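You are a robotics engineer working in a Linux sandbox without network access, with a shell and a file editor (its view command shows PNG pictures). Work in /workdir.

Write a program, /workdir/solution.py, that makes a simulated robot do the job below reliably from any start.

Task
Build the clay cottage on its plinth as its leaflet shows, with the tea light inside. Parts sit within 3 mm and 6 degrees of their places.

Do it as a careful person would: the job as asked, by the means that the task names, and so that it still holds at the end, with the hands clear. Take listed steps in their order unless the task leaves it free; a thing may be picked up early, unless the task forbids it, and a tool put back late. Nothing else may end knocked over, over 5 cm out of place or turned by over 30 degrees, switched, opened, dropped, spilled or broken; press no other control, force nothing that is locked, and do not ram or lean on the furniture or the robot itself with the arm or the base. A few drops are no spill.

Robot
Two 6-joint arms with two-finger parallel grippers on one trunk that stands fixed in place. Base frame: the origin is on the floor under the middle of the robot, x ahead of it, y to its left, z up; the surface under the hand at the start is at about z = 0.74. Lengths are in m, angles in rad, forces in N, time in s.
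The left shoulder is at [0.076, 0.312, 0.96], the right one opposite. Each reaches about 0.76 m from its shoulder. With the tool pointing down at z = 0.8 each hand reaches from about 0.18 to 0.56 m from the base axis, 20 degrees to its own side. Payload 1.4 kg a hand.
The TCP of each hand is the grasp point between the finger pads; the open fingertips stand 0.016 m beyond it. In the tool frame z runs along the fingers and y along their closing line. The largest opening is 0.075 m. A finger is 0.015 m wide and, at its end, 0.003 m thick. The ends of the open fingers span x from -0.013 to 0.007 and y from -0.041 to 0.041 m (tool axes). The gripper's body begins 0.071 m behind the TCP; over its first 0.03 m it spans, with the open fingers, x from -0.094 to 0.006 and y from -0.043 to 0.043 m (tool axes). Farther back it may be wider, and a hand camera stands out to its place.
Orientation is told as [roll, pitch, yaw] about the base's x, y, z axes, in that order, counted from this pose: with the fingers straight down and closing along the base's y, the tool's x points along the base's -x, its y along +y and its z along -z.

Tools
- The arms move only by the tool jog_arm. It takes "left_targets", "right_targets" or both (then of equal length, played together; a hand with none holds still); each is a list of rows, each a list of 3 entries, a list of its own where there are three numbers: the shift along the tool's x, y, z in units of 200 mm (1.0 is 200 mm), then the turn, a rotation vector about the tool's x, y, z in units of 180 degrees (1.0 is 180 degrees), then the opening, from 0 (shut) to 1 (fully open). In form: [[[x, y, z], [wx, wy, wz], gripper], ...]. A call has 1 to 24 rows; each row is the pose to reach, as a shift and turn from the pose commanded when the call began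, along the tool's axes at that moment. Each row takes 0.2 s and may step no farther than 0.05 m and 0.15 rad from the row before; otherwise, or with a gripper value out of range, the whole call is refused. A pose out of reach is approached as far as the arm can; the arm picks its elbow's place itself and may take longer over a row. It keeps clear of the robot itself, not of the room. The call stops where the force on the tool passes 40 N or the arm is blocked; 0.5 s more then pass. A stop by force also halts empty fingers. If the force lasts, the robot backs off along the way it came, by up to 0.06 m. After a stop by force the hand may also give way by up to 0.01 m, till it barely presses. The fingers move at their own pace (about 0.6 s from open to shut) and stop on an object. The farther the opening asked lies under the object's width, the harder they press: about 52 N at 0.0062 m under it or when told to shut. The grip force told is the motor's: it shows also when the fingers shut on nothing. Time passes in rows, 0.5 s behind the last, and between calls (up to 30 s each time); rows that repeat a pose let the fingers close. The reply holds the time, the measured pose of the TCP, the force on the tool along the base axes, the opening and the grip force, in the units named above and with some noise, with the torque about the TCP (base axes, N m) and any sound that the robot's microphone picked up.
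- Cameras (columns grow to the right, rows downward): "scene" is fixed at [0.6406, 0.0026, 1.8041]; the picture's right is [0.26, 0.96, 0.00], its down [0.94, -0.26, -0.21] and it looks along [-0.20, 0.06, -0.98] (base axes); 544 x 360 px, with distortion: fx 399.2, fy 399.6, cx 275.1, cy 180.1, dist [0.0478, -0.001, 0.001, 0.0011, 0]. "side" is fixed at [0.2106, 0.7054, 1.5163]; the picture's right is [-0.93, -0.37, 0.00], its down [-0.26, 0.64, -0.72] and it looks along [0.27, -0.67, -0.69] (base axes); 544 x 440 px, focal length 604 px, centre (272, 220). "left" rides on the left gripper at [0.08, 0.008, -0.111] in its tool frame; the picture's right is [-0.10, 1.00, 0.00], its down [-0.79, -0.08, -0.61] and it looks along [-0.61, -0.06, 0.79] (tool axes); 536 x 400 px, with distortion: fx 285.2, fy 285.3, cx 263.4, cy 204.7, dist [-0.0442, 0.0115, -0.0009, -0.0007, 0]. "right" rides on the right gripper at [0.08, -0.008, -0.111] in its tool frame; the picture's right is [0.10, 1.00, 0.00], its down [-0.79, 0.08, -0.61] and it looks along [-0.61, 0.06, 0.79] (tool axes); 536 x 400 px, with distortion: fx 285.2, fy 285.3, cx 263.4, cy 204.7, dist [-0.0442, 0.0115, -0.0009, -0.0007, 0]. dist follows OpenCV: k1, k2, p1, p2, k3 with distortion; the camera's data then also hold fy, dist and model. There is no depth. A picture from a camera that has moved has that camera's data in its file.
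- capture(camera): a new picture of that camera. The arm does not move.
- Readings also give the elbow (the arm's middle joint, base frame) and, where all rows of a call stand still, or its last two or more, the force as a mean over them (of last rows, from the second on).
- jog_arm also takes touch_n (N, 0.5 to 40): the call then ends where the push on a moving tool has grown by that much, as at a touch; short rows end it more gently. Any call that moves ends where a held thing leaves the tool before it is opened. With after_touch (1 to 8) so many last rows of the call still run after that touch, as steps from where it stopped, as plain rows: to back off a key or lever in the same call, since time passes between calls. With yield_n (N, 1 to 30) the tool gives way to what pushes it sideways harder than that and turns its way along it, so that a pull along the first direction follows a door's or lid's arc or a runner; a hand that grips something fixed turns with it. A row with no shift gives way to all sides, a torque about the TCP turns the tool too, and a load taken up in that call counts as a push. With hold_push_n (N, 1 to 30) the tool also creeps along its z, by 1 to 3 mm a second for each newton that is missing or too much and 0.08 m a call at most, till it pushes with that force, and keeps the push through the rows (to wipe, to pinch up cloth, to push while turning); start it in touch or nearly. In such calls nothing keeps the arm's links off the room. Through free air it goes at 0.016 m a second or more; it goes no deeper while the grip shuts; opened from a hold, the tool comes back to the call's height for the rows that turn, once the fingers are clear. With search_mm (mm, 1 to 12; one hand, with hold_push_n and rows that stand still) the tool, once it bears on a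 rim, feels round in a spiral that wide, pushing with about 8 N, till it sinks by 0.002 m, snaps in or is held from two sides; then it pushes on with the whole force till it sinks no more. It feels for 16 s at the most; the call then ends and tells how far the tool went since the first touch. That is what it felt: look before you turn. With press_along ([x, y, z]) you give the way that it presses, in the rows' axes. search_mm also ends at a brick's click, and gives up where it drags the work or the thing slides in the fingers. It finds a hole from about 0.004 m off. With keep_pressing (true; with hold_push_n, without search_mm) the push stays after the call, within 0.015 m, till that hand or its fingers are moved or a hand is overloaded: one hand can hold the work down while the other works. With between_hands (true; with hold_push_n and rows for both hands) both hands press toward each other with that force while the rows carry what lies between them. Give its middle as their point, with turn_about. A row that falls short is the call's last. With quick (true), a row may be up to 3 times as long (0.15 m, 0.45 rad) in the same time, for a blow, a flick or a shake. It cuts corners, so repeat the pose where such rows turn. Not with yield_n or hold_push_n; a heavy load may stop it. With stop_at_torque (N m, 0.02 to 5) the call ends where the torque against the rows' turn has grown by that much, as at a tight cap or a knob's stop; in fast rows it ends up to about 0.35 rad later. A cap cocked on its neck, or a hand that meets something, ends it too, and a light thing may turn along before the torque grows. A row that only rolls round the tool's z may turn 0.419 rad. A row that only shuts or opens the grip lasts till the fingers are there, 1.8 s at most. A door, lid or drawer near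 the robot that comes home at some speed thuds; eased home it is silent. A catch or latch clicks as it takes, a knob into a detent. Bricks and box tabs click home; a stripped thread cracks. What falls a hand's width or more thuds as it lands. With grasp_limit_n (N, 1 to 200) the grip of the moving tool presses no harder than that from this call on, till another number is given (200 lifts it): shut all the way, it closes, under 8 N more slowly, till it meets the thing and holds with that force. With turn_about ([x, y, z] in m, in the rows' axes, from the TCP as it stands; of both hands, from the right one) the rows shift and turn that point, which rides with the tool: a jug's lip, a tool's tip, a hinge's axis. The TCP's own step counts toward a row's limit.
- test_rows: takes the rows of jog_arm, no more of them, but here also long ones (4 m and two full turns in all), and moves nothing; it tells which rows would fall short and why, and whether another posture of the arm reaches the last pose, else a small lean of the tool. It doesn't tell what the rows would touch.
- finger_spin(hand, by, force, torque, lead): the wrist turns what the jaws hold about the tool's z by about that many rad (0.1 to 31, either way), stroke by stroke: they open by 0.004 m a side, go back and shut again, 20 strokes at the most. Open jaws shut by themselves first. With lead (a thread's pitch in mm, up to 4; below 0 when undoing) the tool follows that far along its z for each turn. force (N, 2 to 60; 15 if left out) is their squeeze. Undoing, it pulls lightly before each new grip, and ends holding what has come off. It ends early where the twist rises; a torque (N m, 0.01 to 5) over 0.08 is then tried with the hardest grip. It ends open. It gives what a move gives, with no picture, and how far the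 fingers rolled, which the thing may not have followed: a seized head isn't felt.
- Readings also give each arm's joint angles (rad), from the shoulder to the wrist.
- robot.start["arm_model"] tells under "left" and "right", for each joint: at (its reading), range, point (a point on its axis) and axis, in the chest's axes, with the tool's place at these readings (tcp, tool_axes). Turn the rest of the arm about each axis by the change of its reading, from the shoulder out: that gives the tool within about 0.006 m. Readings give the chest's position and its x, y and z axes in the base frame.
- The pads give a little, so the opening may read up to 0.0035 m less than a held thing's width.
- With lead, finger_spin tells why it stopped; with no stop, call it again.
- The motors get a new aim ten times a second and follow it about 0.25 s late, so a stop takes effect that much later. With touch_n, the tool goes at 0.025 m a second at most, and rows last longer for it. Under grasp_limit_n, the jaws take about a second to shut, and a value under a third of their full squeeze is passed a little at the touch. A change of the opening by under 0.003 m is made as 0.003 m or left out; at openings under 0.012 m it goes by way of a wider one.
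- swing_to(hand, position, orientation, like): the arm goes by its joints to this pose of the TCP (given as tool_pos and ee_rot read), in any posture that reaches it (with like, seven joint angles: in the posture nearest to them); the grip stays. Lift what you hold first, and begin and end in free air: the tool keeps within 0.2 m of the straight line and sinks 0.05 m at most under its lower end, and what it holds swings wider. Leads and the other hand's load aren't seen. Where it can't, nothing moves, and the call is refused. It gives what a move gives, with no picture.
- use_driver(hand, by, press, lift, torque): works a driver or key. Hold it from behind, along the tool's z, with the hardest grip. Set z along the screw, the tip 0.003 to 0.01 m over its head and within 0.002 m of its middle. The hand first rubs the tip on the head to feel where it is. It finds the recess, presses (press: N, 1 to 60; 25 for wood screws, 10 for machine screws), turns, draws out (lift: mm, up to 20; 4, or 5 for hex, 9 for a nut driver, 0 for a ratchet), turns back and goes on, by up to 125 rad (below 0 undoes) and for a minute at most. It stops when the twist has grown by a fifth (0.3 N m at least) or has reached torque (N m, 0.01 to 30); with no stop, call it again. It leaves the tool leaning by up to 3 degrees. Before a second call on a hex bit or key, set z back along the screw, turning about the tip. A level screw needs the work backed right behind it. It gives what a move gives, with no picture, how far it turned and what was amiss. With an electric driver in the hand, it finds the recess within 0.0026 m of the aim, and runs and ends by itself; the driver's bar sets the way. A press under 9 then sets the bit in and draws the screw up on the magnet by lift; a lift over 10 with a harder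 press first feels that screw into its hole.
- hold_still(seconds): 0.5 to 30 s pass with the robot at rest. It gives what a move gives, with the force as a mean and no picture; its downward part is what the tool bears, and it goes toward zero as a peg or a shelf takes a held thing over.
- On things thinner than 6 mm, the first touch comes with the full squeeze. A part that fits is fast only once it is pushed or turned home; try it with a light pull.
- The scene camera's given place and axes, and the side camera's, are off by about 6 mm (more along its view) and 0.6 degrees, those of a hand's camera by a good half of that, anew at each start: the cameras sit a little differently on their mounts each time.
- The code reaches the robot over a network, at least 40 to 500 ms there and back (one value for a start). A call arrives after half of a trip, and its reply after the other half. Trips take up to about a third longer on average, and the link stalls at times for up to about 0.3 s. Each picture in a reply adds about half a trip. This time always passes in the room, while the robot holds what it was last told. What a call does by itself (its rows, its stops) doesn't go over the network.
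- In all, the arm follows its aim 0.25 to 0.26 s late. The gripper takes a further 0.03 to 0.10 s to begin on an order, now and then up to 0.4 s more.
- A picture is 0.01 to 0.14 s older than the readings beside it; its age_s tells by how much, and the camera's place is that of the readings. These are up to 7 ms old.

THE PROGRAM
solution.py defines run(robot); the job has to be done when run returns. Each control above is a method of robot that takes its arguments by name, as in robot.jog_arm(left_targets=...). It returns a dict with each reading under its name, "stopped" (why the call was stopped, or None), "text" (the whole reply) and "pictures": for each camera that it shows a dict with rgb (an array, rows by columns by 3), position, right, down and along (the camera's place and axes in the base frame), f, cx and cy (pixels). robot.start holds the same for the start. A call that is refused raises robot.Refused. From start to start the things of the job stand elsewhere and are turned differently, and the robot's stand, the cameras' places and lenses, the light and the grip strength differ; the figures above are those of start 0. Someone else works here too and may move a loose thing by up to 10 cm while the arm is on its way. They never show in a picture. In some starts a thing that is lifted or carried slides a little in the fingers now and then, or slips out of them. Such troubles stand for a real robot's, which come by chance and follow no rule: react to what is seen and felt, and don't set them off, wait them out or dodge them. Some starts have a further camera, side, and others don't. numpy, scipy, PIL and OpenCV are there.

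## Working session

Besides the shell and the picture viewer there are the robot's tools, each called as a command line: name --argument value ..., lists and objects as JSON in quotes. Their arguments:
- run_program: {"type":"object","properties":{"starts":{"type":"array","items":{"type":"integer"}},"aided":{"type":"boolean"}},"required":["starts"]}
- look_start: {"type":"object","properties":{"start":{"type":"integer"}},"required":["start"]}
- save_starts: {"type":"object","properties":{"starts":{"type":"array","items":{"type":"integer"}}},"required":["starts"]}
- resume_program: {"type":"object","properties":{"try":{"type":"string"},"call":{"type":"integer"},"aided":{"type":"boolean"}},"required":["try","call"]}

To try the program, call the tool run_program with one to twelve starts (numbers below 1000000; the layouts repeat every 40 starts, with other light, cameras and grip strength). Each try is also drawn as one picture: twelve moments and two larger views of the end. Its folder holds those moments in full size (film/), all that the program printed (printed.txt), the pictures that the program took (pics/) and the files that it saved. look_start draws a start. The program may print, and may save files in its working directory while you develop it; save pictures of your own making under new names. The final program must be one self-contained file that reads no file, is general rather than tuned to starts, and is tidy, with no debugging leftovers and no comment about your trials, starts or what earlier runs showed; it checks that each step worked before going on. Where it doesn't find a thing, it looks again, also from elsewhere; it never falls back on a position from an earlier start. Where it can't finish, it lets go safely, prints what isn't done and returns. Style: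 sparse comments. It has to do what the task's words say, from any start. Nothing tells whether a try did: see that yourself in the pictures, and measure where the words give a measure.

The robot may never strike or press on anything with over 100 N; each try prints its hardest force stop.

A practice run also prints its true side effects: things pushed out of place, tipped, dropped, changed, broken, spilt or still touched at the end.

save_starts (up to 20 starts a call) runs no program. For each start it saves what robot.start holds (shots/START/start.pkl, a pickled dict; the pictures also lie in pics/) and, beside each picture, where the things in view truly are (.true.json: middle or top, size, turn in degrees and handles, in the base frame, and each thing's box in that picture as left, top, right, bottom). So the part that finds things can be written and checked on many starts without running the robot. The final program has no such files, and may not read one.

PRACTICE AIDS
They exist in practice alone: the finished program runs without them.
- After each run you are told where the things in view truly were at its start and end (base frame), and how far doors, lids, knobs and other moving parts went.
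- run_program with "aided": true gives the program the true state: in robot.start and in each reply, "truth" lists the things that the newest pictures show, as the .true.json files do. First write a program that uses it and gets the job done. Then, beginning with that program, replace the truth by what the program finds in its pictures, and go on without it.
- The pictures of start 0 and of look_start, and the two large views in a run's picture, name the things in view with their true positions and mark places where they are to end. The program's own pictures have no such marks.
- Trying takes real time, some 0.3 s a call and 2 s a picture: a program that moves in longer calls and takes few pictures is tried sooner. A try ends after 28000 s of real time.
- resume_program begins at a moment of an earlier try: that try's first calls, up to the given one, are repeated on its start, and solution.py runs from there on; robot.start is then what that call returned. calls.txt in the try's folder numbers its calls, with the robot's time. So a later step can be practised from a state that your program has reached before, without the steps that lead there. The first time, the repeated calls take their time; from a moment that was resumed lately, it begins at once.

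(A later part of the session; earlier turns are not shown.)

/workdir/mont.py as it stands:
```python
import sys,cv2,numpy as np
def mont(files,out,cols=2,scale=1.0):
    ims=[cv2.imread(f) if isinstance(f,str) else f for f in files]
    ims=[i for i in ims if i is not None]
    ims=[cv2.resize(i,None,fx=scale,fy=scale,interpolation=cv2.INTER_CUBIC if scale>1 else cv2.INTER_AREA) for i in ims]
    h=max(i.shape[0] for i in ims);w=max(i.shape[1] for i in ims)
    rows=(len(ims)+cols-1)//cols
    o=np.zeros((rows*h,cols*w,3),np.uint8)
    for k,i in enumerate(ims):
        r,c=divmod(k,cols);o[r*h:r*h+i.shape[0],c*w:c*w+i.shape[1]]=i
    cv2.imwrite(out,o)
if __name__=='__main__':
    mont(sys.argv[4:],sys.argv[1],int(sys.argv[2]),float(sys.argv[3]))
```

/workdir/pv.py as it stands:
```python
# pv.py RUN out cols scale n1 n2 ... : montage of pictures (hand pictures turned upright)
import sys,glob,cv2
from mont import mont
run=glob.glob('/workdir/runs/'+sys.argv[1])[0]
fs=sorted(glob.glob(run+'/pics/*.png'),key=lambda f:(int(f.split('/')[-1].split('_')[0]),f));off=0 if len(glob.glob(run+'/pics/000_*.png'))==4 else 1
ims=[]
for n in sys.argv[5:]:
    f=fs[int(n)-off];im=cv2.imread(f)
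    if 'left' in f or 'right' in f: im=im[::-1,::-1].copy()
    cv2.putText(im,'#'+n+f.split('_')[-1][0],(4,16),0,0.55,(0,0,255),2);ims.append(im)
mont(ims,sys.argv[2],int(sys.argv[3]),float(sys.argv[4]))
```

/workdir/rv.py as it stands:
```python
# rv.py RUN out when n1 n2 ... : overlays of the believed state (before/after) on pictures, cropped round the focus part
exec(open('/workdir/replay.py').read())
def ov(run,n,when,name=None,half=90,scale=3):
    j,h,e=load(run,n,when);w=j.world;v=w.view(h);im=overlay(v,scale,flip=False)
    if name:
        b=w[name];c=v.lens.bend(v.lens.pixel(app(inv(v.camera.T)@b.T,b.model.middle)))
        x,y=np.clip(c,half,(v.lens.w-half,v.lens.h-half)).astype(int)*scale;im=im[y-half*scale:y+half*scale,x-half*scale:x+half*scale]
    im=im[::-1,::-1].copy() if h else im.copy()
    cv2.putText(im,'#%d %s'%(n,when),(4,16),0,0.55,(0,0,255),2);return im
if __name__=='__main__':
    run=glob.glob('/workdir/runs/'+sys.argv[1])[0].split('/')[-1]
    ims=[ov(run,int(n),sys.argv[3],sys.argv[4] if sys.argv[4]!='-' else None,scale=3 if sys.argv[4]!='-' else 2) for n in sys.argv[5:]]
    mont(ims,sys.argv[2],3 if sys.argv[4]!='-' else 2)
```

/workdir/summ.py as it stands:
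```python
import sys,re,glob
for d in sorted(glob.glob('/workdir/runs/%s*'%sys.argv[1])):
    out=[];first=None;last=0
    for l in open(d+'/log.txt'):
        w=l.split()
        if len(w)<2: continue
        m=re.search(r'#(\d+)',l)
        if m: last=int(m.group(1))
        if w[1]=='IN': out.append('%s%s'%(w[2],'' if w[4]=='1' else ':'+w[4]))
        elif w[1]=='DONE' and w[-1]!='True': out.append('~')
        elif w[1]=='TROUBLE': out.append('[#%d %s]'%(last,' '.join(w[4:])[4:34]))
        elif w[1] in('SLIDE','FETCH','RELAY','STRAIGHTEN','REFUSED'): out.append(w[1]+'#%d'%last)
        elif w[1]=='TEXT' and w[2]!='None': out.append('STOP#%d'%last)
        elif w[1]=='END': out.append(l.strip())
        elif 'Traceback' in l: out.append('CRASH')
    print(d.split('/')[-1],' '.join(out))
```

```bash
cd /workdir && grep -n -E "roof|r1|r2" runs/015_start11/log.txt | head -50; python3 pv.py 015_start11 /tmp/b.png 3 0.9 14 15 16 298 300 303
```

```text
1:  27   #5 L   PL:1068/0.92/1.00 MOVED PL[3.6 8.3 -0.4 -0.0 0.0 -0.6] MOVED SB[5.2 8.9 0.2 -0.1 0.0 -0.2] MOVED PB[3.6 6.7 -0.4 0.0 -0.0 -0.3] MOVED tea[9.5 -2.5 -0.1 0.0 0.0 0.0] MOVED r1[3.2 6.9 -0.0 0.0 -0.0 -0.4] MOVED r2[-0.0 8.7 0.7 -0.0 0.0 -0.5]
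2:  36   #6 L   PL:869/0.95/1.00 MOVED PL[1.0 2.6 -0.2 -0.0 0.1 -0.0] MOVED SB[1.3 2.6 0.1 0.0 0.0 -0.1] MOVED PB[1.0 2.1 -0.0 0.0 -0.1 -0.0] MOVED tea[2.7 -0.9 -0.1 0.0 -0.0 0.0] MOVED r1[0.8 1.6 0.4 0.0 -0.0 -0.2] MOVED r2[-0.5 2.3 -0.2 0.1 0.0 -0.0]
3:  42   #7 L   PL:719/0.91/1.00 MOVED PL[1.7 2.1 -0.1 -0.0 0.0 -0.0] MOVED SB[2.0 2.1 -0.0 0.0 -0.0 -0.1] MOVED PB[1.6 1.9 0.1 -0.0 0.0 0.0] MOVED tea[2.3 -1.6 -0.1 -0.0 -0.0 -0.0] MOVED r1[1.7 1.9 0.0 0.0 -0.0 -0.1] MOVED r2[0.3 2.7 0.1 0.0 0.0 -0.1]
4:  57   #8 R   PL:1009/0.93/1.00 MOVED PL[-1.9 2.4 0.0 -0.0 0.0 0.2] MOVED SB[-1.6 1.5 0.0 -0.0 -0.0 0.2] MOVED PB[-1.6 3.7 0.0 0.0 0.0 0.3] MOVED tea[1.7 1.3 0.0 -0.0 -0.0 0.0] MOVED r1[-1.3 3.4 -0.1 -0.0 -0.0 0.5] MOVED r2[-4.3 1.2 0.0 -0.0 -0.0 0.3]
5:  62   #9 R   PL:738/0.94/1.00 MOVED PL[-1.0 1.9 -0.1 0.0 -0.0 0.2] MOVED PB[-0.7 2.8 -0.0 0.0 -0.0 0.2] MOVED r1[-0.2 2.6 -0.0 0.0 -0.0 0.2] MOVED r2[-2.9 1.2 0.1 0.0 -0.0 0.2]
16:  92 LOCATE roof 1 True
17:  97   #14 R   PL:547/0.96/1.00 r1:371/0.75/0.92
18:  97   found roof 1 [ 282. -133.  741.] -84
19:  97 LOCATE roof 2 True
20: 106   #15 R   r2:371/0.79/0.94
21: 106   found roof 2 [ 628. -169.  741.] -125
375: 977   #276 L to[1.5 -0.4 -81.1 -0.2 -0.1 -0.6] lag[0.9 0.9 2.2] PL:76/0.90/1.00 SB:284/0.95/1.00 door:87/0.88/0.96 r2:224/0.41/0.66
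376: 979   #277 L to[-0.1 -0.2 -45.4 -0.1 -0.0 -0.1] lag[1.  0.5 0.7] PL:59/0.90/1.00 SB:290/0.97/1.00 door:90/0.83/0.99 r2:243/0.52/0.70
377: 980   #278 L to[-0.4 0.1 -22.4 -0.0 -0.1 0.2] lag[ 0.1 -0.5  0.1] PL:40/1.00/1.00 SB:277/0.98/1.00 door:81/0.80/0.97 r2:148/0.47/0.89
403:1042   #298 L   PL:147/0.87/1.00 r1:279/0.77/0.91
404:1042 GRASP roof 1 right cost 0.5 pitch -7 [ 280. -134.  742.] take [ 1.  0. 25.]
405:1048   #299 R to[9.7 2.4 -94.4 -0.0 -0.3 -0.3] lag[-0.6  2.5  2.1] PL:255/0.94/1.00 r1:326/0.84/0.96
406:1050   #300 R to[2.8 2.3 -45.4 0.2 -0.2 -0.3] lag[-1.6  3.1  1.2] PL:206/0.96/1.00 r1:311/0.81/0.97
407:1052   #301 R to[0.4 1.5 -22.7 0.3 -0.1 -0.2] lag[-1.1  2.2  0.4] PL:169/0.98/1.00 r1:304/0.87/0.96
408:1053   #302 R to[-1.2 1.1 -0.1 0.3 0.1 -0.1] lag[-1.3  1.3  0.5] PL:136/0.95/1.00 r1:293/0.93/0.94
410:1058   #303 R  lag[ 0.2  1.1 -5.6] PL:245/0.85/1.00 r1:245/0.98/0.96
411:1058 PLACE roof 1 in hand [1.2 -0.1 0.4 -0.3 0.3 -0.4] pitch 28
412:1062   #304 L at[-32.8 -3.1 65.3 -0.4 -1.3 -0.3]  PL:147/0.92/1.00 r1:336/0.84/0.95
413:1062   #305 R at[-34.2 -2.6 64.8 -0.3 -1.3 -0.2] lag[-0.8 -1.2 -3.3] PL:230/0.82/0.99 r1:256/0.96/0.96
414:1066   #306 L at[-1.0 0.3 16.3 0.2 0.3 -0.1]  PL:148/0.92/1.00 w1:102/0.45/0.68 r1:319/0.77/0.98
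415:1066   #307 R at[0.7 -0.6 15.0 0.1 -0.1 -0.3] lag[-0.5 -0.3  0.4] PL:192/0.87/1.00 r1:254/0.94/0.96
416:1066 INSERT roof 1 0
417:1068   #308 L at[0.6 2.5 7.4 0.6 -0.4 -0.2]  PL:147/0.94/1.00 w1:106/0.46/0.71 r1:319/0.87/0.96
418:1068   #309 R at[0.2 2.5 6.7 0.7 -0.4 -0.0] lag[ 2.6 -0.7  1.5] PL:193/0.90/1.00 r1:256/0.89/0.95
419:1071   #310 L at[0.7 1.6 5.4 0.8 0.0 -0.2]  PL:149/0.93/1.00 w1:104/0.47/0.68 r1:263/0.91/0.96
420:1071   #311 R at[0.2 1.5 4.5 0.8 -0.2 -0.2] lag[ 2.3 -1.7  8.1] PL:193/0.89/1.00 r1:253/0.93/0.96
421:1073   #312 L at[0.2 1.0 5.3 0.1 -0.4 -0.2]  PL:149/0.91/1.00 w1:105/0.46/0.69 r1:250/0.95/0.96
422:1073   #313 R at[0.2 0.7 4.7 0.1 -0.5 -0.1] lag[ 1.8 -2.   0.1] PL:187/0.90/1.00 r1:256/0.94/0.96
423:1076   #314 L at[0.6 2.1 5.2 0.4 -1.2 0.3]  PL:148/0.94/1.00 r1:272/0.94/0.95
424:1076   #315 R at[-0.3 3.0 4.2 0.7 -0.6 0.2] lag[ 3.5 -0.1  8. ] PL:193/0.87/1.00 r1:256/0.92/0.96
425:1080   #316 L at[0.2 0.6 5.0 0.1 -0.7 -0.1]  PL:149/0.93/1.00 w1:108/0.41/0.82 r1:248/0.92/0.97
426:1080   #317 R at[-0.2 0.7 4.5 0.2 -0.5 -0.0] lag[-0.2 -0.6  1.1] PL:189/0.91/0.99 r1:255/0.93/0.96
427:1082   #318 L at[-0.0 4.0 5.1 0.8 0.1 0.2]  PL:147/0.96/1.00 gW:309/0.37/0.99 w1:104/0.35/0.68 r1:265/0.90/0.97
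428:1082   #319 R at[-0.1 4.3 4.4 0.8 -0.0 0.2] lag[3.3 0.5 9.1] PL:193/0.92/1.00 r1:256/0.93/0.96
429:1086   #320 L at[0.5 1.0 5.0 0.4 -0.0 -0.1]  PL:148/0.95/1.00 gD:298/0.40/0.86 w1:101/0.41/0.85 r1:264/0.93/0.97
430:1086   #321 R at[0.0 1.1 4.3 0.4 0.0 -0.0] lag[ 2.3 -0.5  0.2] PL:188/0.86/1.00 r1:256/0.93/0.96
431:1090   #322 L at[0.9 1.9 4.9 0.7 -0.4 -0.0]  PL:147/0.95/1.00 w1:100/0.46/0.78 r1:290/0.91/0.97
432:1090   #323 R at[0.1 2.1 4.1 0.8 -0.2 0.0] lag[3.1 0.1 8.3] PL:194/0.83/1.00 r1:256/0.93/0.96
433:1095   #324 L at[-5.0 -0.9 3.8 -0.4 0.5 0.5]  PL:147/0.92/1.00 w1:102/0.55/0.78 r1:295/0.93/0.99
434:1095   #325 R at[-6.7 -0.3 3.0 -0.4 0.6 0.8] lag[-1.7  2.5  2.5] PL:175/0.88/0.99 r1:255/0.92/0.96
435:1098   #326 L at[-4.1 0.8 0.4 -0.3 -0.4 0.6]  PL:147/0.90/1.00 w1:103/0.48/0.70 r1:235/0.92/0.96
436:1098   #327 R at[-5.2 1.2 -0.6 -0.1 0.6 0.7] lag[-0.5  3.1  6.7] PL:179/0.90/1.00 r1:254/0.93/0.97
437:1098 IN r1 0 5
439:1104   #328 L at[-3.7 3.2 -0.3 -0.0 1.6 0.6]  PL:142/0.94/1.00 r1:281/0.82/0.90 MOVED r1[1.6 2.0 0.4 0.1 1.0 -0.1]
440:1104   #329 R at[-0.4 2.1 -0.5 -0.1 1.1 0.7] lag[-0.7  0.9  0.9] PL:149/0.87/0.98 r1:339/0.91/0.93 MOVED r1[3.2 -1.1 -0.1 -0.1 -0.6 0.1]
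```

View /tmp/b.png

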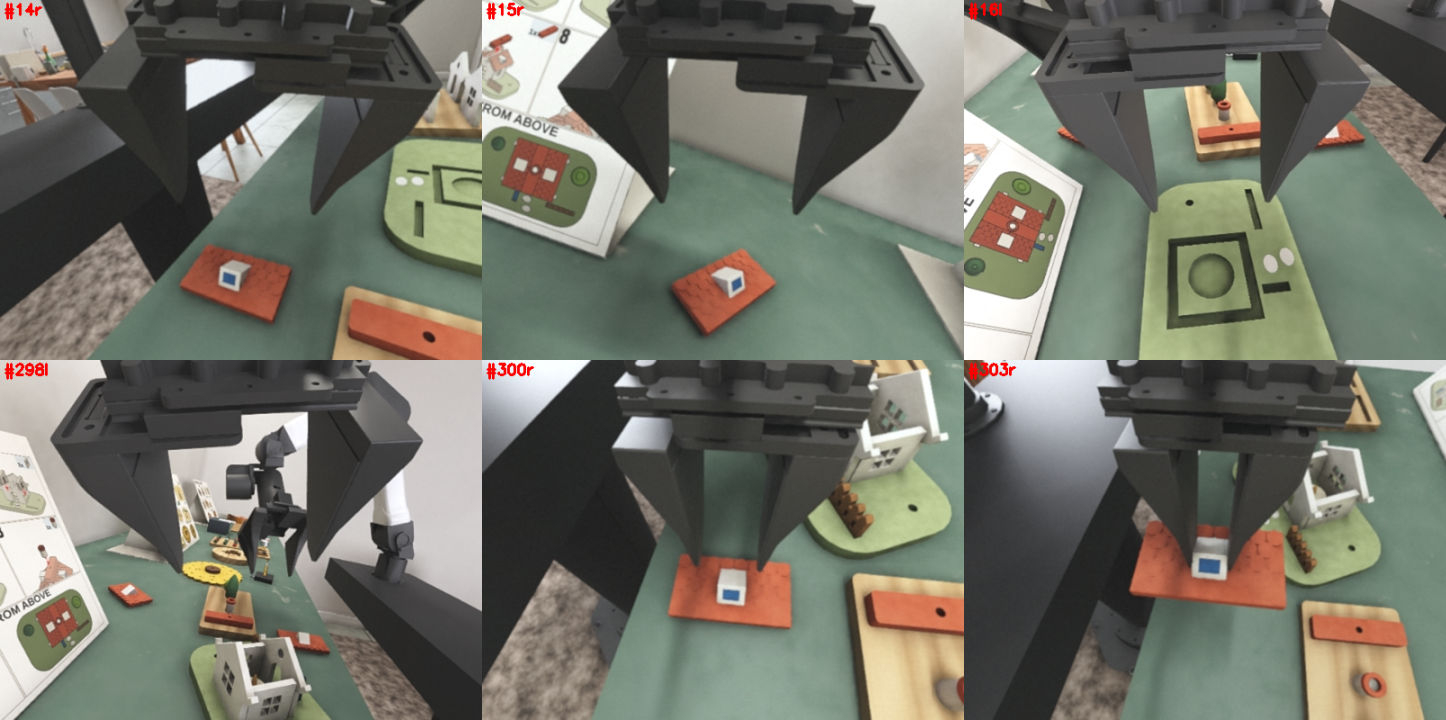

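```bash
cd /workdir && python3 rv.py 015_start11 /tmp/b.png after "roof 1" 14 298 300 303 328 329; grep -n -E "roof|r1|r2" runs/015_start11/log.txt | sed -n 50,110p | cut -c1-170
```

```text
440:1104   #329 R at[-0.4 2.1 -0.5 -0.1 1.1 0.7] lag[-0.7  0.9  0.9] PL:149/0.87/0.98 r1:339/0.91/0.93 MOVED r1[3.2 -1.1 -0.1 -0.1 -0.6 0.1]
441:1104 DONE roof 1 [-0.4 2.1 -0.5 -0.1 1.1 0.7] True
442:1104 RELAY roof 2
443:1127   #330 L   PL:56/0.99/1.00 r2:368/0.82/0.92
444:1127 GRASP roof 2 right cost 0.8 pitch 30 [ 626. -170.  739.] take [ 7. -0. 24.]
445:1136   #331 R to[-40.3 11.2 -89.9 -0.1 0.1 0.2] lag[-1.3  3.4 -0.1] PL:44/0.73/1.00 r2:299/0.98/0.95
446:1139   #332 R to[-24.0 4.0 -39.3 -0.7 0.5 0.2] lag[-1.6  2.9  0.5] r2:306/0.83/0.95
447:1140   #333 R to[-14.8 1.3 -19.7 0.2 -0.5 -0.4] lag[0.8 2.2 2.3] r2:299/0.84/0.95
448:1142   #334 R to[-0.6 0.2 -1.4 0.0 -0.1 -0.1] lag[0.  0.6 1.1] r2:259/0.73/0.93
450:1146   #335 R  lag[ -2.9  -0.2 -11.9] PL:130/0.86/1.00 r2:237/0.74/0.93
451:1146 PLACE roof 2 in hand [-0.3 -0.1 -1.8 -0.4 -0.7 0.0] pitch 30
452:1158   #336 L   PL:56/0.99/1.00 r2:90/0.61/0.94
453:1158   #337 R  lag[-1.  -2.4 -3.1] PL:434/0.91/1.00 r2:221/0.73/0.94
454:1158   #338 L   PL:52/0.99/1.00 r2:94/0.56/0.95
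455:1158   #339 R  lag[-1.  -2.4 -3.3] PL:427/0.93/0.99 r2:223/0.73/0.93
462:1181 RELAY roof 2
463:1194   #341 L   PL:402/0.97/1.00 w1:131/0.53/0.91 r2:122/0.79/0.94
464:1194 PLACE roof 2 in hand [0.0 -0.0 0.0 -0.0 -0.0 -0.0] pitch 30
465:1201   #342 L   PL:397/0.96/1.00 w1:114/0.55/0.99 r2:246/0.80/0.97
466:1201   #343 R  lag[ 2.2 -2.2  0.8] r2:245/0.72/0.94
467:1201   #344 L   PL:396/0.96/1.00 r2:249/0.78/0.96
468:1201   #345 R  lag[ 2.2 -2.2  0.8] r2:245/0.73/0.94
469:1209   #346 L   PL:291/0.97/1.00 r2:288/0.78/0.96
470:1209   #347 R  lag[-0.5  0.   2.4] PL:64/0.92/1.00 r2:245/0.75/0.94 MOVED PL[0.9 10.6 -0.1 -0.3 -3.2 -0.2]
471:1209 INSERT roof 2 0
472:1212   #348 L   PL:296/0.89/1.00 r2:289/0.77/0.97 MOVED PL[2.0 -11.0 -0.0 0.2 1.8 0.1]
473:1212   #349 R  lag[0.5 0.8 1.8] PL:67/0.67/1.00 r2:245/0.74/0.94 MOVED PL[-1.8 10.6 0.8 0.9 -2.2 -0.4]
474:1216   #350 L   PL:294/0.89/1.00 r2:286/0.79/0.97 MOVED PL[1.3 -10.4 -0.6 -0.8 2.3 0.3]
475:1216   #351 R  lag[1.1 2.7 6. ] PL:62/0.56/1.00 r2:245/0.67/0.94 MOVED PL[-2.0 0.7 0.7 0.1 0.5 0.0]
476:1216 IN r2 0 1
478:1223   #352 L   PL:396/0.96/1.00 r2:354/0.84/0.96
479:1223   #353 R to[-44.5 -0.6 -72.9 0.0 -0.5 -0.5] lag[-0.9 -0.4 -7.2] r2:264/0.97/0.96
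480:1223 DONE roof 2 [-143.6 -10.2 -186.7 16.7 -30.5 -52.7] False
481:1233   #354 R   PL:193/0.91/1.00 r2:313/0.82/0.90
482:1233 GRASP roof 2 left cost 0.6 pitch -7 [265. 203. 741.] take [ 1.  0. 25.]
483:1241   #355 L to[10.6 0.1 -93.8 -0.1 0.2 -0.3] lag[-0.  -0.7  0.5] PL:153/0.89/1.00 r2:326/0.95/0.96
484:1243   #356 L to[5.9 -0.2 -47.0 0.3 -0.0 -0.2] lag[ 0.3 -0.5  1.7] PL:119/0.82/1.00 r2:308/0.99/0.96
485:1244   #357 L to[3.3 -0.4 -23.3 0.3 0.1 -0.2] lag[ 0.7 -0.1  1.1] PL:108/0.81/1.00 r2:302/0.99/0.95
486:1246   #358 L to[0.1 -0.9 -0.1 0.1 -0.1 0.1] lag[ 0.8 -0.5 -0.2] PL:91/0.77/1.00 r2:291/0.99/0.94
489:1250 TROUBLE in advance the roof slipped out of the fingers
493:1255 LOCATE roof 2 False
495:1279   #361 R   r2:366/0.84/0.94
496:1279   found roof 2 [252. 214. 740.] 97
497:1290   #362 R   PL:203/0.92/1.00 r2:358/0.81/0.90
498:1290 GRASP roof 2 left cost 1.0 pitch -16 [252. 214. 740.] take [-1.  0. 25.]
499:1297   #363 L to[25.6 2.4 -92.2 0.2 -0.2 -1.1] lag[ 2.  -0.6  1.4] PL:147/0.88/1.00 r2:303/0.87/0.95
500:1299   #364 L to[11.6 1.1 -43.2 -0.1 0.3 -0.3] lag[ 0.9 -0.1  0.1] PL:100/0.94/1.00 r2:296/0.82/0.96
501:1301   #365 L to[6.5 -0.4 -22.0 -0.3 0.4 0.0] lag[-0.5  0.3  1.1] PL:85/0.91/0.96 r2:291/0.79/0.96
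502:1302   #366 L to[-1.1 0.6 -1.0 -0.6 0.2 0.2] lag[ 0.4 -1.2  0.9] PL:88/0.89/0.93 r2:291/0.71/0.96
504:1307   #367 L  lag[ 0.7  0.6 -3.7] PL:195/0.91/0.99 r2:245/0.82/0.96 MOVED r2[0.4 0.3 0.6 0.4 3.3 0.4]
505:1307 PLACE roof 2 in hand [1.3 0.3 -0.4 0.4 3.5 0.4] pitch 20
506:1311   #368 R at[-30.5 4.4 65.8 0.4 -2.0 -0.9]  PL:204/0.91/0.99 r2:351/0.63/0.97
507:1311   #369 L at[-32.1 4.0 65.3 0.4 -0.7 -0.9] lag[-3.3  1.2 -2.4] PL:190/0.79/0.97 r2:254/0.78/0.96
508:1315   #370 R at[0.4 1.2 15.0 -0.2 -0.5 -0.3]  PL:203/0.91/0.99 gW:115/0.49/0.68 r2:362/0.73/0.94
509:1315   #371 L at[0.7 0.8 14.8 -0.2 0.7 -0.2] lag[-0.7 -0.4 -0.2] PL:145/0.95/1.00 r2:233/0.79/0.97
510:1315 INSERT roof 2 0
511:1318   #372 R at[-0.1 -1.2 4.0 0.5 -1.6 0.3]  PL:205/0.93/0.99 gD:199/0.51/1.00 r2:338/0.82/0.94
512:1318   #373 L at[-0.5 -2.1 3.6 0.4 -1.7 0.3] lag[ 0.1  1.3 -0.6] PL:158/0.95/1.00 r2:252/0.71/0.97
513:1322   #374 R at[-1.9 -1.3 -0.4 0.3 1.7 0.1]  PL:205/0.93/0.99 r2:251/0.75/0.95
514:1322   #375 L at[-1.5 -2.2 -0.3 0.2 1.6 0.3] lag[2.  0.4 5.4] PL:152/0.96/1.00 r2:239/0.77/0.96
515:1322 IN r2 0 1
```

View /tmp/b.png

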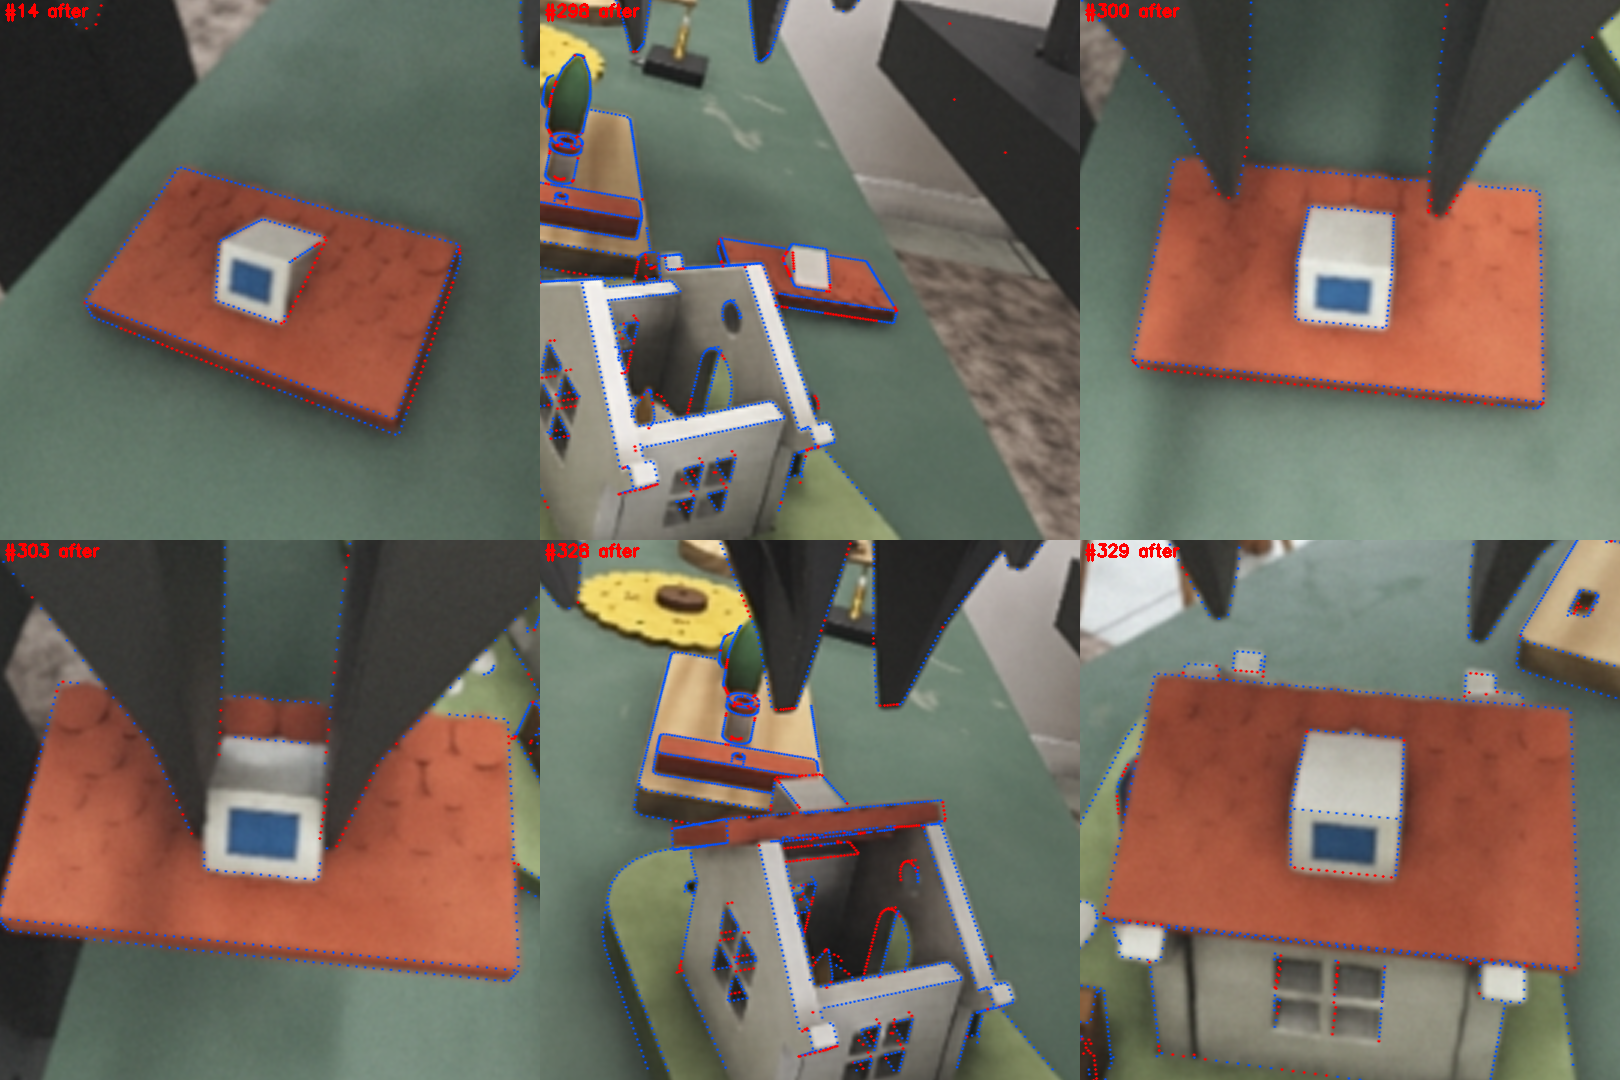

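```bash
cd /workdir && grep -h -B1 "not where it was" runs/01[345]*/log.txt | grep '#' | sed 's/MOVED [a-zA-Z0-9]*\[[^]]*\]//g' | cut -c1-200 | head -50; python3 summ.py 015 | cut -c1-900
```

```text
 385   #66 R to[-38.9 -1.9 -22.5 0.1 0.0 -0.2] lag[1.7 0.2 0. ] SB:83/1.00/1.00 gW:196/0.42/0.97 w1:231/0.48/0.62
 412   #71 R to[-39.8 0.3 -22.0 0.1 -0.3 -0.4] lag[-0.4  1.6 -0.1] SB:83/0.99/1.00 gW:190/0.46/1.00 w1:229/0.47/0.51
 442   #76 R to[-38.1 -1.2 -23.8 0.3 -0.2 -0.3] lag[ 0.4 -0.9 -0.5] SB:88/1.00/1.00 gW:201/0.48/0.97 w1:215/0.48/0.65
 486   #81 R to[-45.7 -2.7 -26.2 0.7 -0.7 -1.0] lag[2.8 0.1 6.8] SB:76/0.98/1.00 gW:189/0.54/0.99 w1:224/0.43/0.56
1191   #376 L at[-5.1 -32.9 57.0 0.2 -2.3 1.1] lag[ 21.9 -27.8  45.5] PL:278/0.15/0.94 gD:295/0.05/0.23 door:38/0.90/1.00
 300   #54 L to[-6.0 -13.1 -33.3 -1.9 -0.7 0.8] lag[ 7.  -5.9 11.3] SB:63/0.79/0.97 PL:727/0.14/0.92 w2:216/0.53/0.82 gW:196/0.15/0.00 r1:339/0.04/0.03 PB:110/0.10/0.64 tea:116/0.06/0.38 r2:154/0.00/0
 141   #18 R to[-5.5 4.8 -14.5 -0.7 0.5 -0.2] lag[-2.6  0.7 -6.2] PL:711/0.13/0.97
 214   #25 L to[-22.3 -0.9 -40.1 -0.3 0.5 -0.3] lag[-0.1 -1.4  1.9]
 247   #30 L to[-21.7 -1.4 -41.6 -0.0 0.4 0.1] lag[-1.3 -2.4  2.2]
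 281   #35 L to[-21.3 0.5 -41.5 0.2 0.2 0.0] lag[-1.8  0.2  1.9]
 314   #40 L to[-22.3 1.1 -39.4 -0.1 0.5 0.0] lag[0.1 0.2 0.8]
 346   #45 L to[-23.7 0.7 -38.8 -0.2 0.5 -0.1] lag[ 1.5 -0.2  0.5]
 377   #50 L to[-23.3 0.9 -40.0 -0.4 0.2 -0.2] lag[ 0.5 -0.5  0.2]
 411   #55 L to[-24.0 -0.1 -39.9 -0.1 -0.1 -0.2] lag[ 1.3 -0.6  2.6]
 446   #60 L to[-21.6 -0.9 -41.7 -0.2 0.3 0.0] lag[-1.7 -1.6  2.4]
 302   #44 L to[-5.4 1.1 -45.9 -0.2 0.3 -0.1] lag[-0.7  0.7  1.2] PL:328/0.95/1.00 tea:160/0.00/0.00
1045   #240 R to[-81.5 1.4 -65.3 -0.2 -0.3 -0.4] lag[-2.2  1.1  6.5]
1372   #335 R at[-0.6 -1.7 -1.0 -0.6 -0.6 0.1] lag[0.9 0.6 3.1] PL:115/0.78/1.00 rid:185/0.53/1.00 chi:81/0.66/0.91
 345   #59 R to[-37.1 -1.6 -23.5 0.3 0.3 -0.1] lag[ 1.  -0.8 -1.1] SB:184/0.89/1.00 gW:227/0.51/0.95 w1:218/0.46/0.61
 150   #18 R to[-7.3 0.4 -22.1 -0.0 -0.3 -0.1] lag[ 0.9 -0.1  1.9] PL:636/0.11/0.98
 147   #18 L to[-4.7 2.2 -46.5 -0.5 0.2 -0.3] lag[ 2.  -1.1  1.9] PL:168/0.82/1.00 tea:159/0.00/0.00
015_start0 SLIDE#15 [#18 plinth is not where it was] [#25 tea light is not where it was] [#30 tea light is not where it was] [#35 tea light is not where it was] [#40 tea light is not where it was] [#45 tea light is not where it was] [#50 tea light is not where it was] [#55 tea light is not where it was] [#60 tea light is not where it was] 463 END real 902 cpu 163 ['tea light', 'doorway gable', 'window gable', 'wall 1', 'wall 2', 'fence', 'door', 'roof 1', 'roof 2', 'ridge', 'chimney', 'poplar', 'round tree']
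015_start1 tea gD gW w1 w1:3 ~ w2 w2 fen door:4 r2 FETCH#174 RELAY#178 [#219 roof does not go into its plac] RELAY#220 [#256 roof does not go into its plac] RELAY#257 [#263 left hand came down on somethi] RELAY#264 STOP#264 [#269 left hand came down on somethi] [#269 amera can be brought to see th] [#269 amera can be brought to see th] [#269 amera can be brought to see th] [#269 right arm was stopped] RELAY#269 [#269 left arm was stopped] RELAY#269 [#304 roof does not go into its plac] RELAY#304 [#339 roof does not go into its plac] 1355 END real 2449 cpu 328 ['roof 1', 'ridge', 'chimney', 'poplar', 'round tree']
015_start10 RELAY#15 tea ~ SLIDE#34 [#44 tea light is not where it was] tea SLIDE#64 gD:4 SLIDE#98 gW:2 w1 w1:4 w2 w2 fen:3 door:5 [#240 roof is not where it was] r1 FETCH#260 [#261 right hand came down on someth] FETCH#263 FETCH#267 r2:4 rid [#335 ridge is not where it was] [#335 left arm was stopped] chi pop:2 rnd 1699 END real 3121 cpu 539 []
015_start11 SLIDE#15 tea:2 gD:2 [#102 window gable does not go into ] gW:4 w1 w1:2 STRAIGHTEN#155 STRAIGHTEN#161 STRAIGHTEN#167 w2 [#214 wall does not go into its plac] [#214 right arm was stopped] w2 w2:2 STRAIGHTEN#237 fen:5 door:2 r1:5 RELAY#329 [#339 right hand came down on someth] RELAY#340 r2 ~ STOP#358 [#358 roof slipped out of the finger] r2 rid STRAIGHTEN#394 [#394 roof is askew under other part] chi STRAIGHTEN#413 [#413 roof is askew under other part] STRAIGHTEN#416 [#416 roof is askew under other part] STRAIGHTEN#419 [#419 roof is askew under other part] STRAIGHTEN#422 [#422 roof is askew under other part] STRAIGHTEN#425 [#425 roof is askew under other part] STRAIGHTEN#428 [#428 roof is askew under other part] 1506 END real 2851 cpu 391 ['roof 1', 'poplar', 'round tree']
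015_start28 RELAY#15 tea ~ SLIDE#33 tea [#59 window gable is not where it w] SLIDE#61 [#105 window gable does not go into ] [#105 right arm was stopped] [#142 window gable does not go into ] [#142 right arm was stopped] gW:7 gD:2 w2 w2 w1 [#264 wall does not go into its plac] w1 w1:3 STRAIGHTEN#289 STRAIGHTEN#295 1157 END real 2335 cpu 329 ['window gable', 'fence', 'door', 'roof 1', 'roof 2', 'ridge', 'chimney', 'poplar', 'round tree']
015_start3 RELAY#15 tea ~ SLIDE#33 [#39 left arm was stopped] SLIDE#41 [#86 tea light does not go into its] [#86 right arm was stopped] [#86 right arm was stopped] [#86 right arm was stopped] [#86 right arm was stopped] [#86 right arm was stopped] [#86 right arm was stopped] RELAY#86 tea ~ 470 END real 911 cpu 135 ['tea light', 'doorway gable', 'window gable', 'wall 1', 'wall 2', 'fence', 'door', 'roof 1', 'roof 2', 'ridge', 'chimney', 'poplar', 'round tree']
015_start39 SLIDE#15 tea SLIDE#36 gD:3 gW:4 w1 w1:6 SLIDE#133 w2 w2:6 door:3 fen:6 RELAY#238 [#279 roof does not go into its plac] RELAY#280 r1 ~ r1:2 r2:2 rid chi:2 rnd pop 1415 END real 2732 cpu 412 []
015_start5 SLIDE#15 [#18 plinth is not where it was] SLIDE#22 tea:2 SLIDE#47 [#91 doorway gable does not go into] [#91 right arm was stopped] [#91 right arm was stopped] [#91 right arm was stopped] [#91 right arm was stopped] [#91 right arm was stopped] [#91 right arm was stopped] [#91 right arm was stopped] RELAY#91 [#91 right arm was stopped] RELAY#91 gD ~ 566 END real 1158 cpu 205 ['doorway gable', 'window gable', 'wall 1', 'wall 2', 'fence', 'door', 'roof 1', 'roof 2', 'ridge', 'chimney', 'poplar', 'round tree']
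015_start6 tea:2 [#76 window gable does not go into ] gW:4 gD:4 w2 [#171 wall does not go into its plac] [#171 right arm was stopped] [#171 right arm was stopped] w2 [#209 wall does not go into its plac] w2 [#247 wall does not go into its plac] w2 [#285 wall does not go into its plac] [#285 right arm was stopped] [#285 right arm was stopped] w2 w2:6 STRAIGHTEN#322 STRAIGHTEN#328 STRAIGHTEN#334 STRAIGHTEN#340 w1 w1 STRAIGHTEN#370 [#415 door does not go into its plac] door:4 [#478 fence does not go into its pla] [#478 right arm was stopped] [#478 amera can be brought to see th] [#478 right arm was stopped] fen:5 r2:3 RELAY#531 [#573 roof does not go into its plac] RELAY#574 [#609 roof does not go into its plac] RELAY#610 [#645 roof does not go into its plac] RELAY#646 [#682 roof does not go into its plac] RELAY#683 [#718 roof does not go into its plac] RELAY#719 [#754 roof does not go into
015_start7 tea:2 gW SLIDE#51 [#97 doorway gable does not go into] [#98 right arm was stopped] [#98 right arm was stopped] [#98 right arm was stopped] [#98 right arm was stopped] [#98 right arm was stopped] [#98 right arm was stopped] [#98 right arm was stopped] RELAY#98 [#98 right arm was stopped] RELAY#98 [#98 right arm was stopped] RELAY#98 [#98 right arm was stopped] 537 END real 1126 cpu 190 ['doorway gable', 'wall 1', 'wall 2', 'fence', 'door', 'roof 1', 'roof 2', 'ridge', 'chimney', 'poplar', 'round tree']
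015_start8 [#18 tea light is not where it was] tea SLIDE#41 [#86 doorway gable does not go into] [#86 right arm was stopped] [#86 right arm was stopped] [#86 right arm was stopped] [#86 right arm was stopped] [#86 right arm was stopped] [#86 right arm was stopped] [#86 right arm was stopped] [#86 right arm was stopped] RELAY#86 gD ~ 543 END real 1010 cpu 140 ['doorway gable', 'window gable', 'wall 1', 'wall 2', 'fence', 'door', 'roof 1', 'roof 2', 'ridge', 'chimney', 'poplar', 'round tree']
015_start9 SLIDE#15 [#63 tea light does not go into its] [#63 amera can be brought to see th] [#63 right arm was stopped] [#63 right arm was stopped] [#63 right arm was stopped] [#63 right arm was stopped] [#63 right arm was stopped] [#63 right arm was stopped] RELAY#63 [#63 right arm was stopped] RELAY#63 [#63 right arm was stopped] RELAY#63 [#63 right arm was stopped] 401 END real 922 cpu 158 ['tea light', 'doorway gable', 'window gable', 'wall 1', 'wall 2', 'fence', 'door', 'roof 1', 'roof 2', 'ridge', 'chimney', 'poplar', 'round tree']
```

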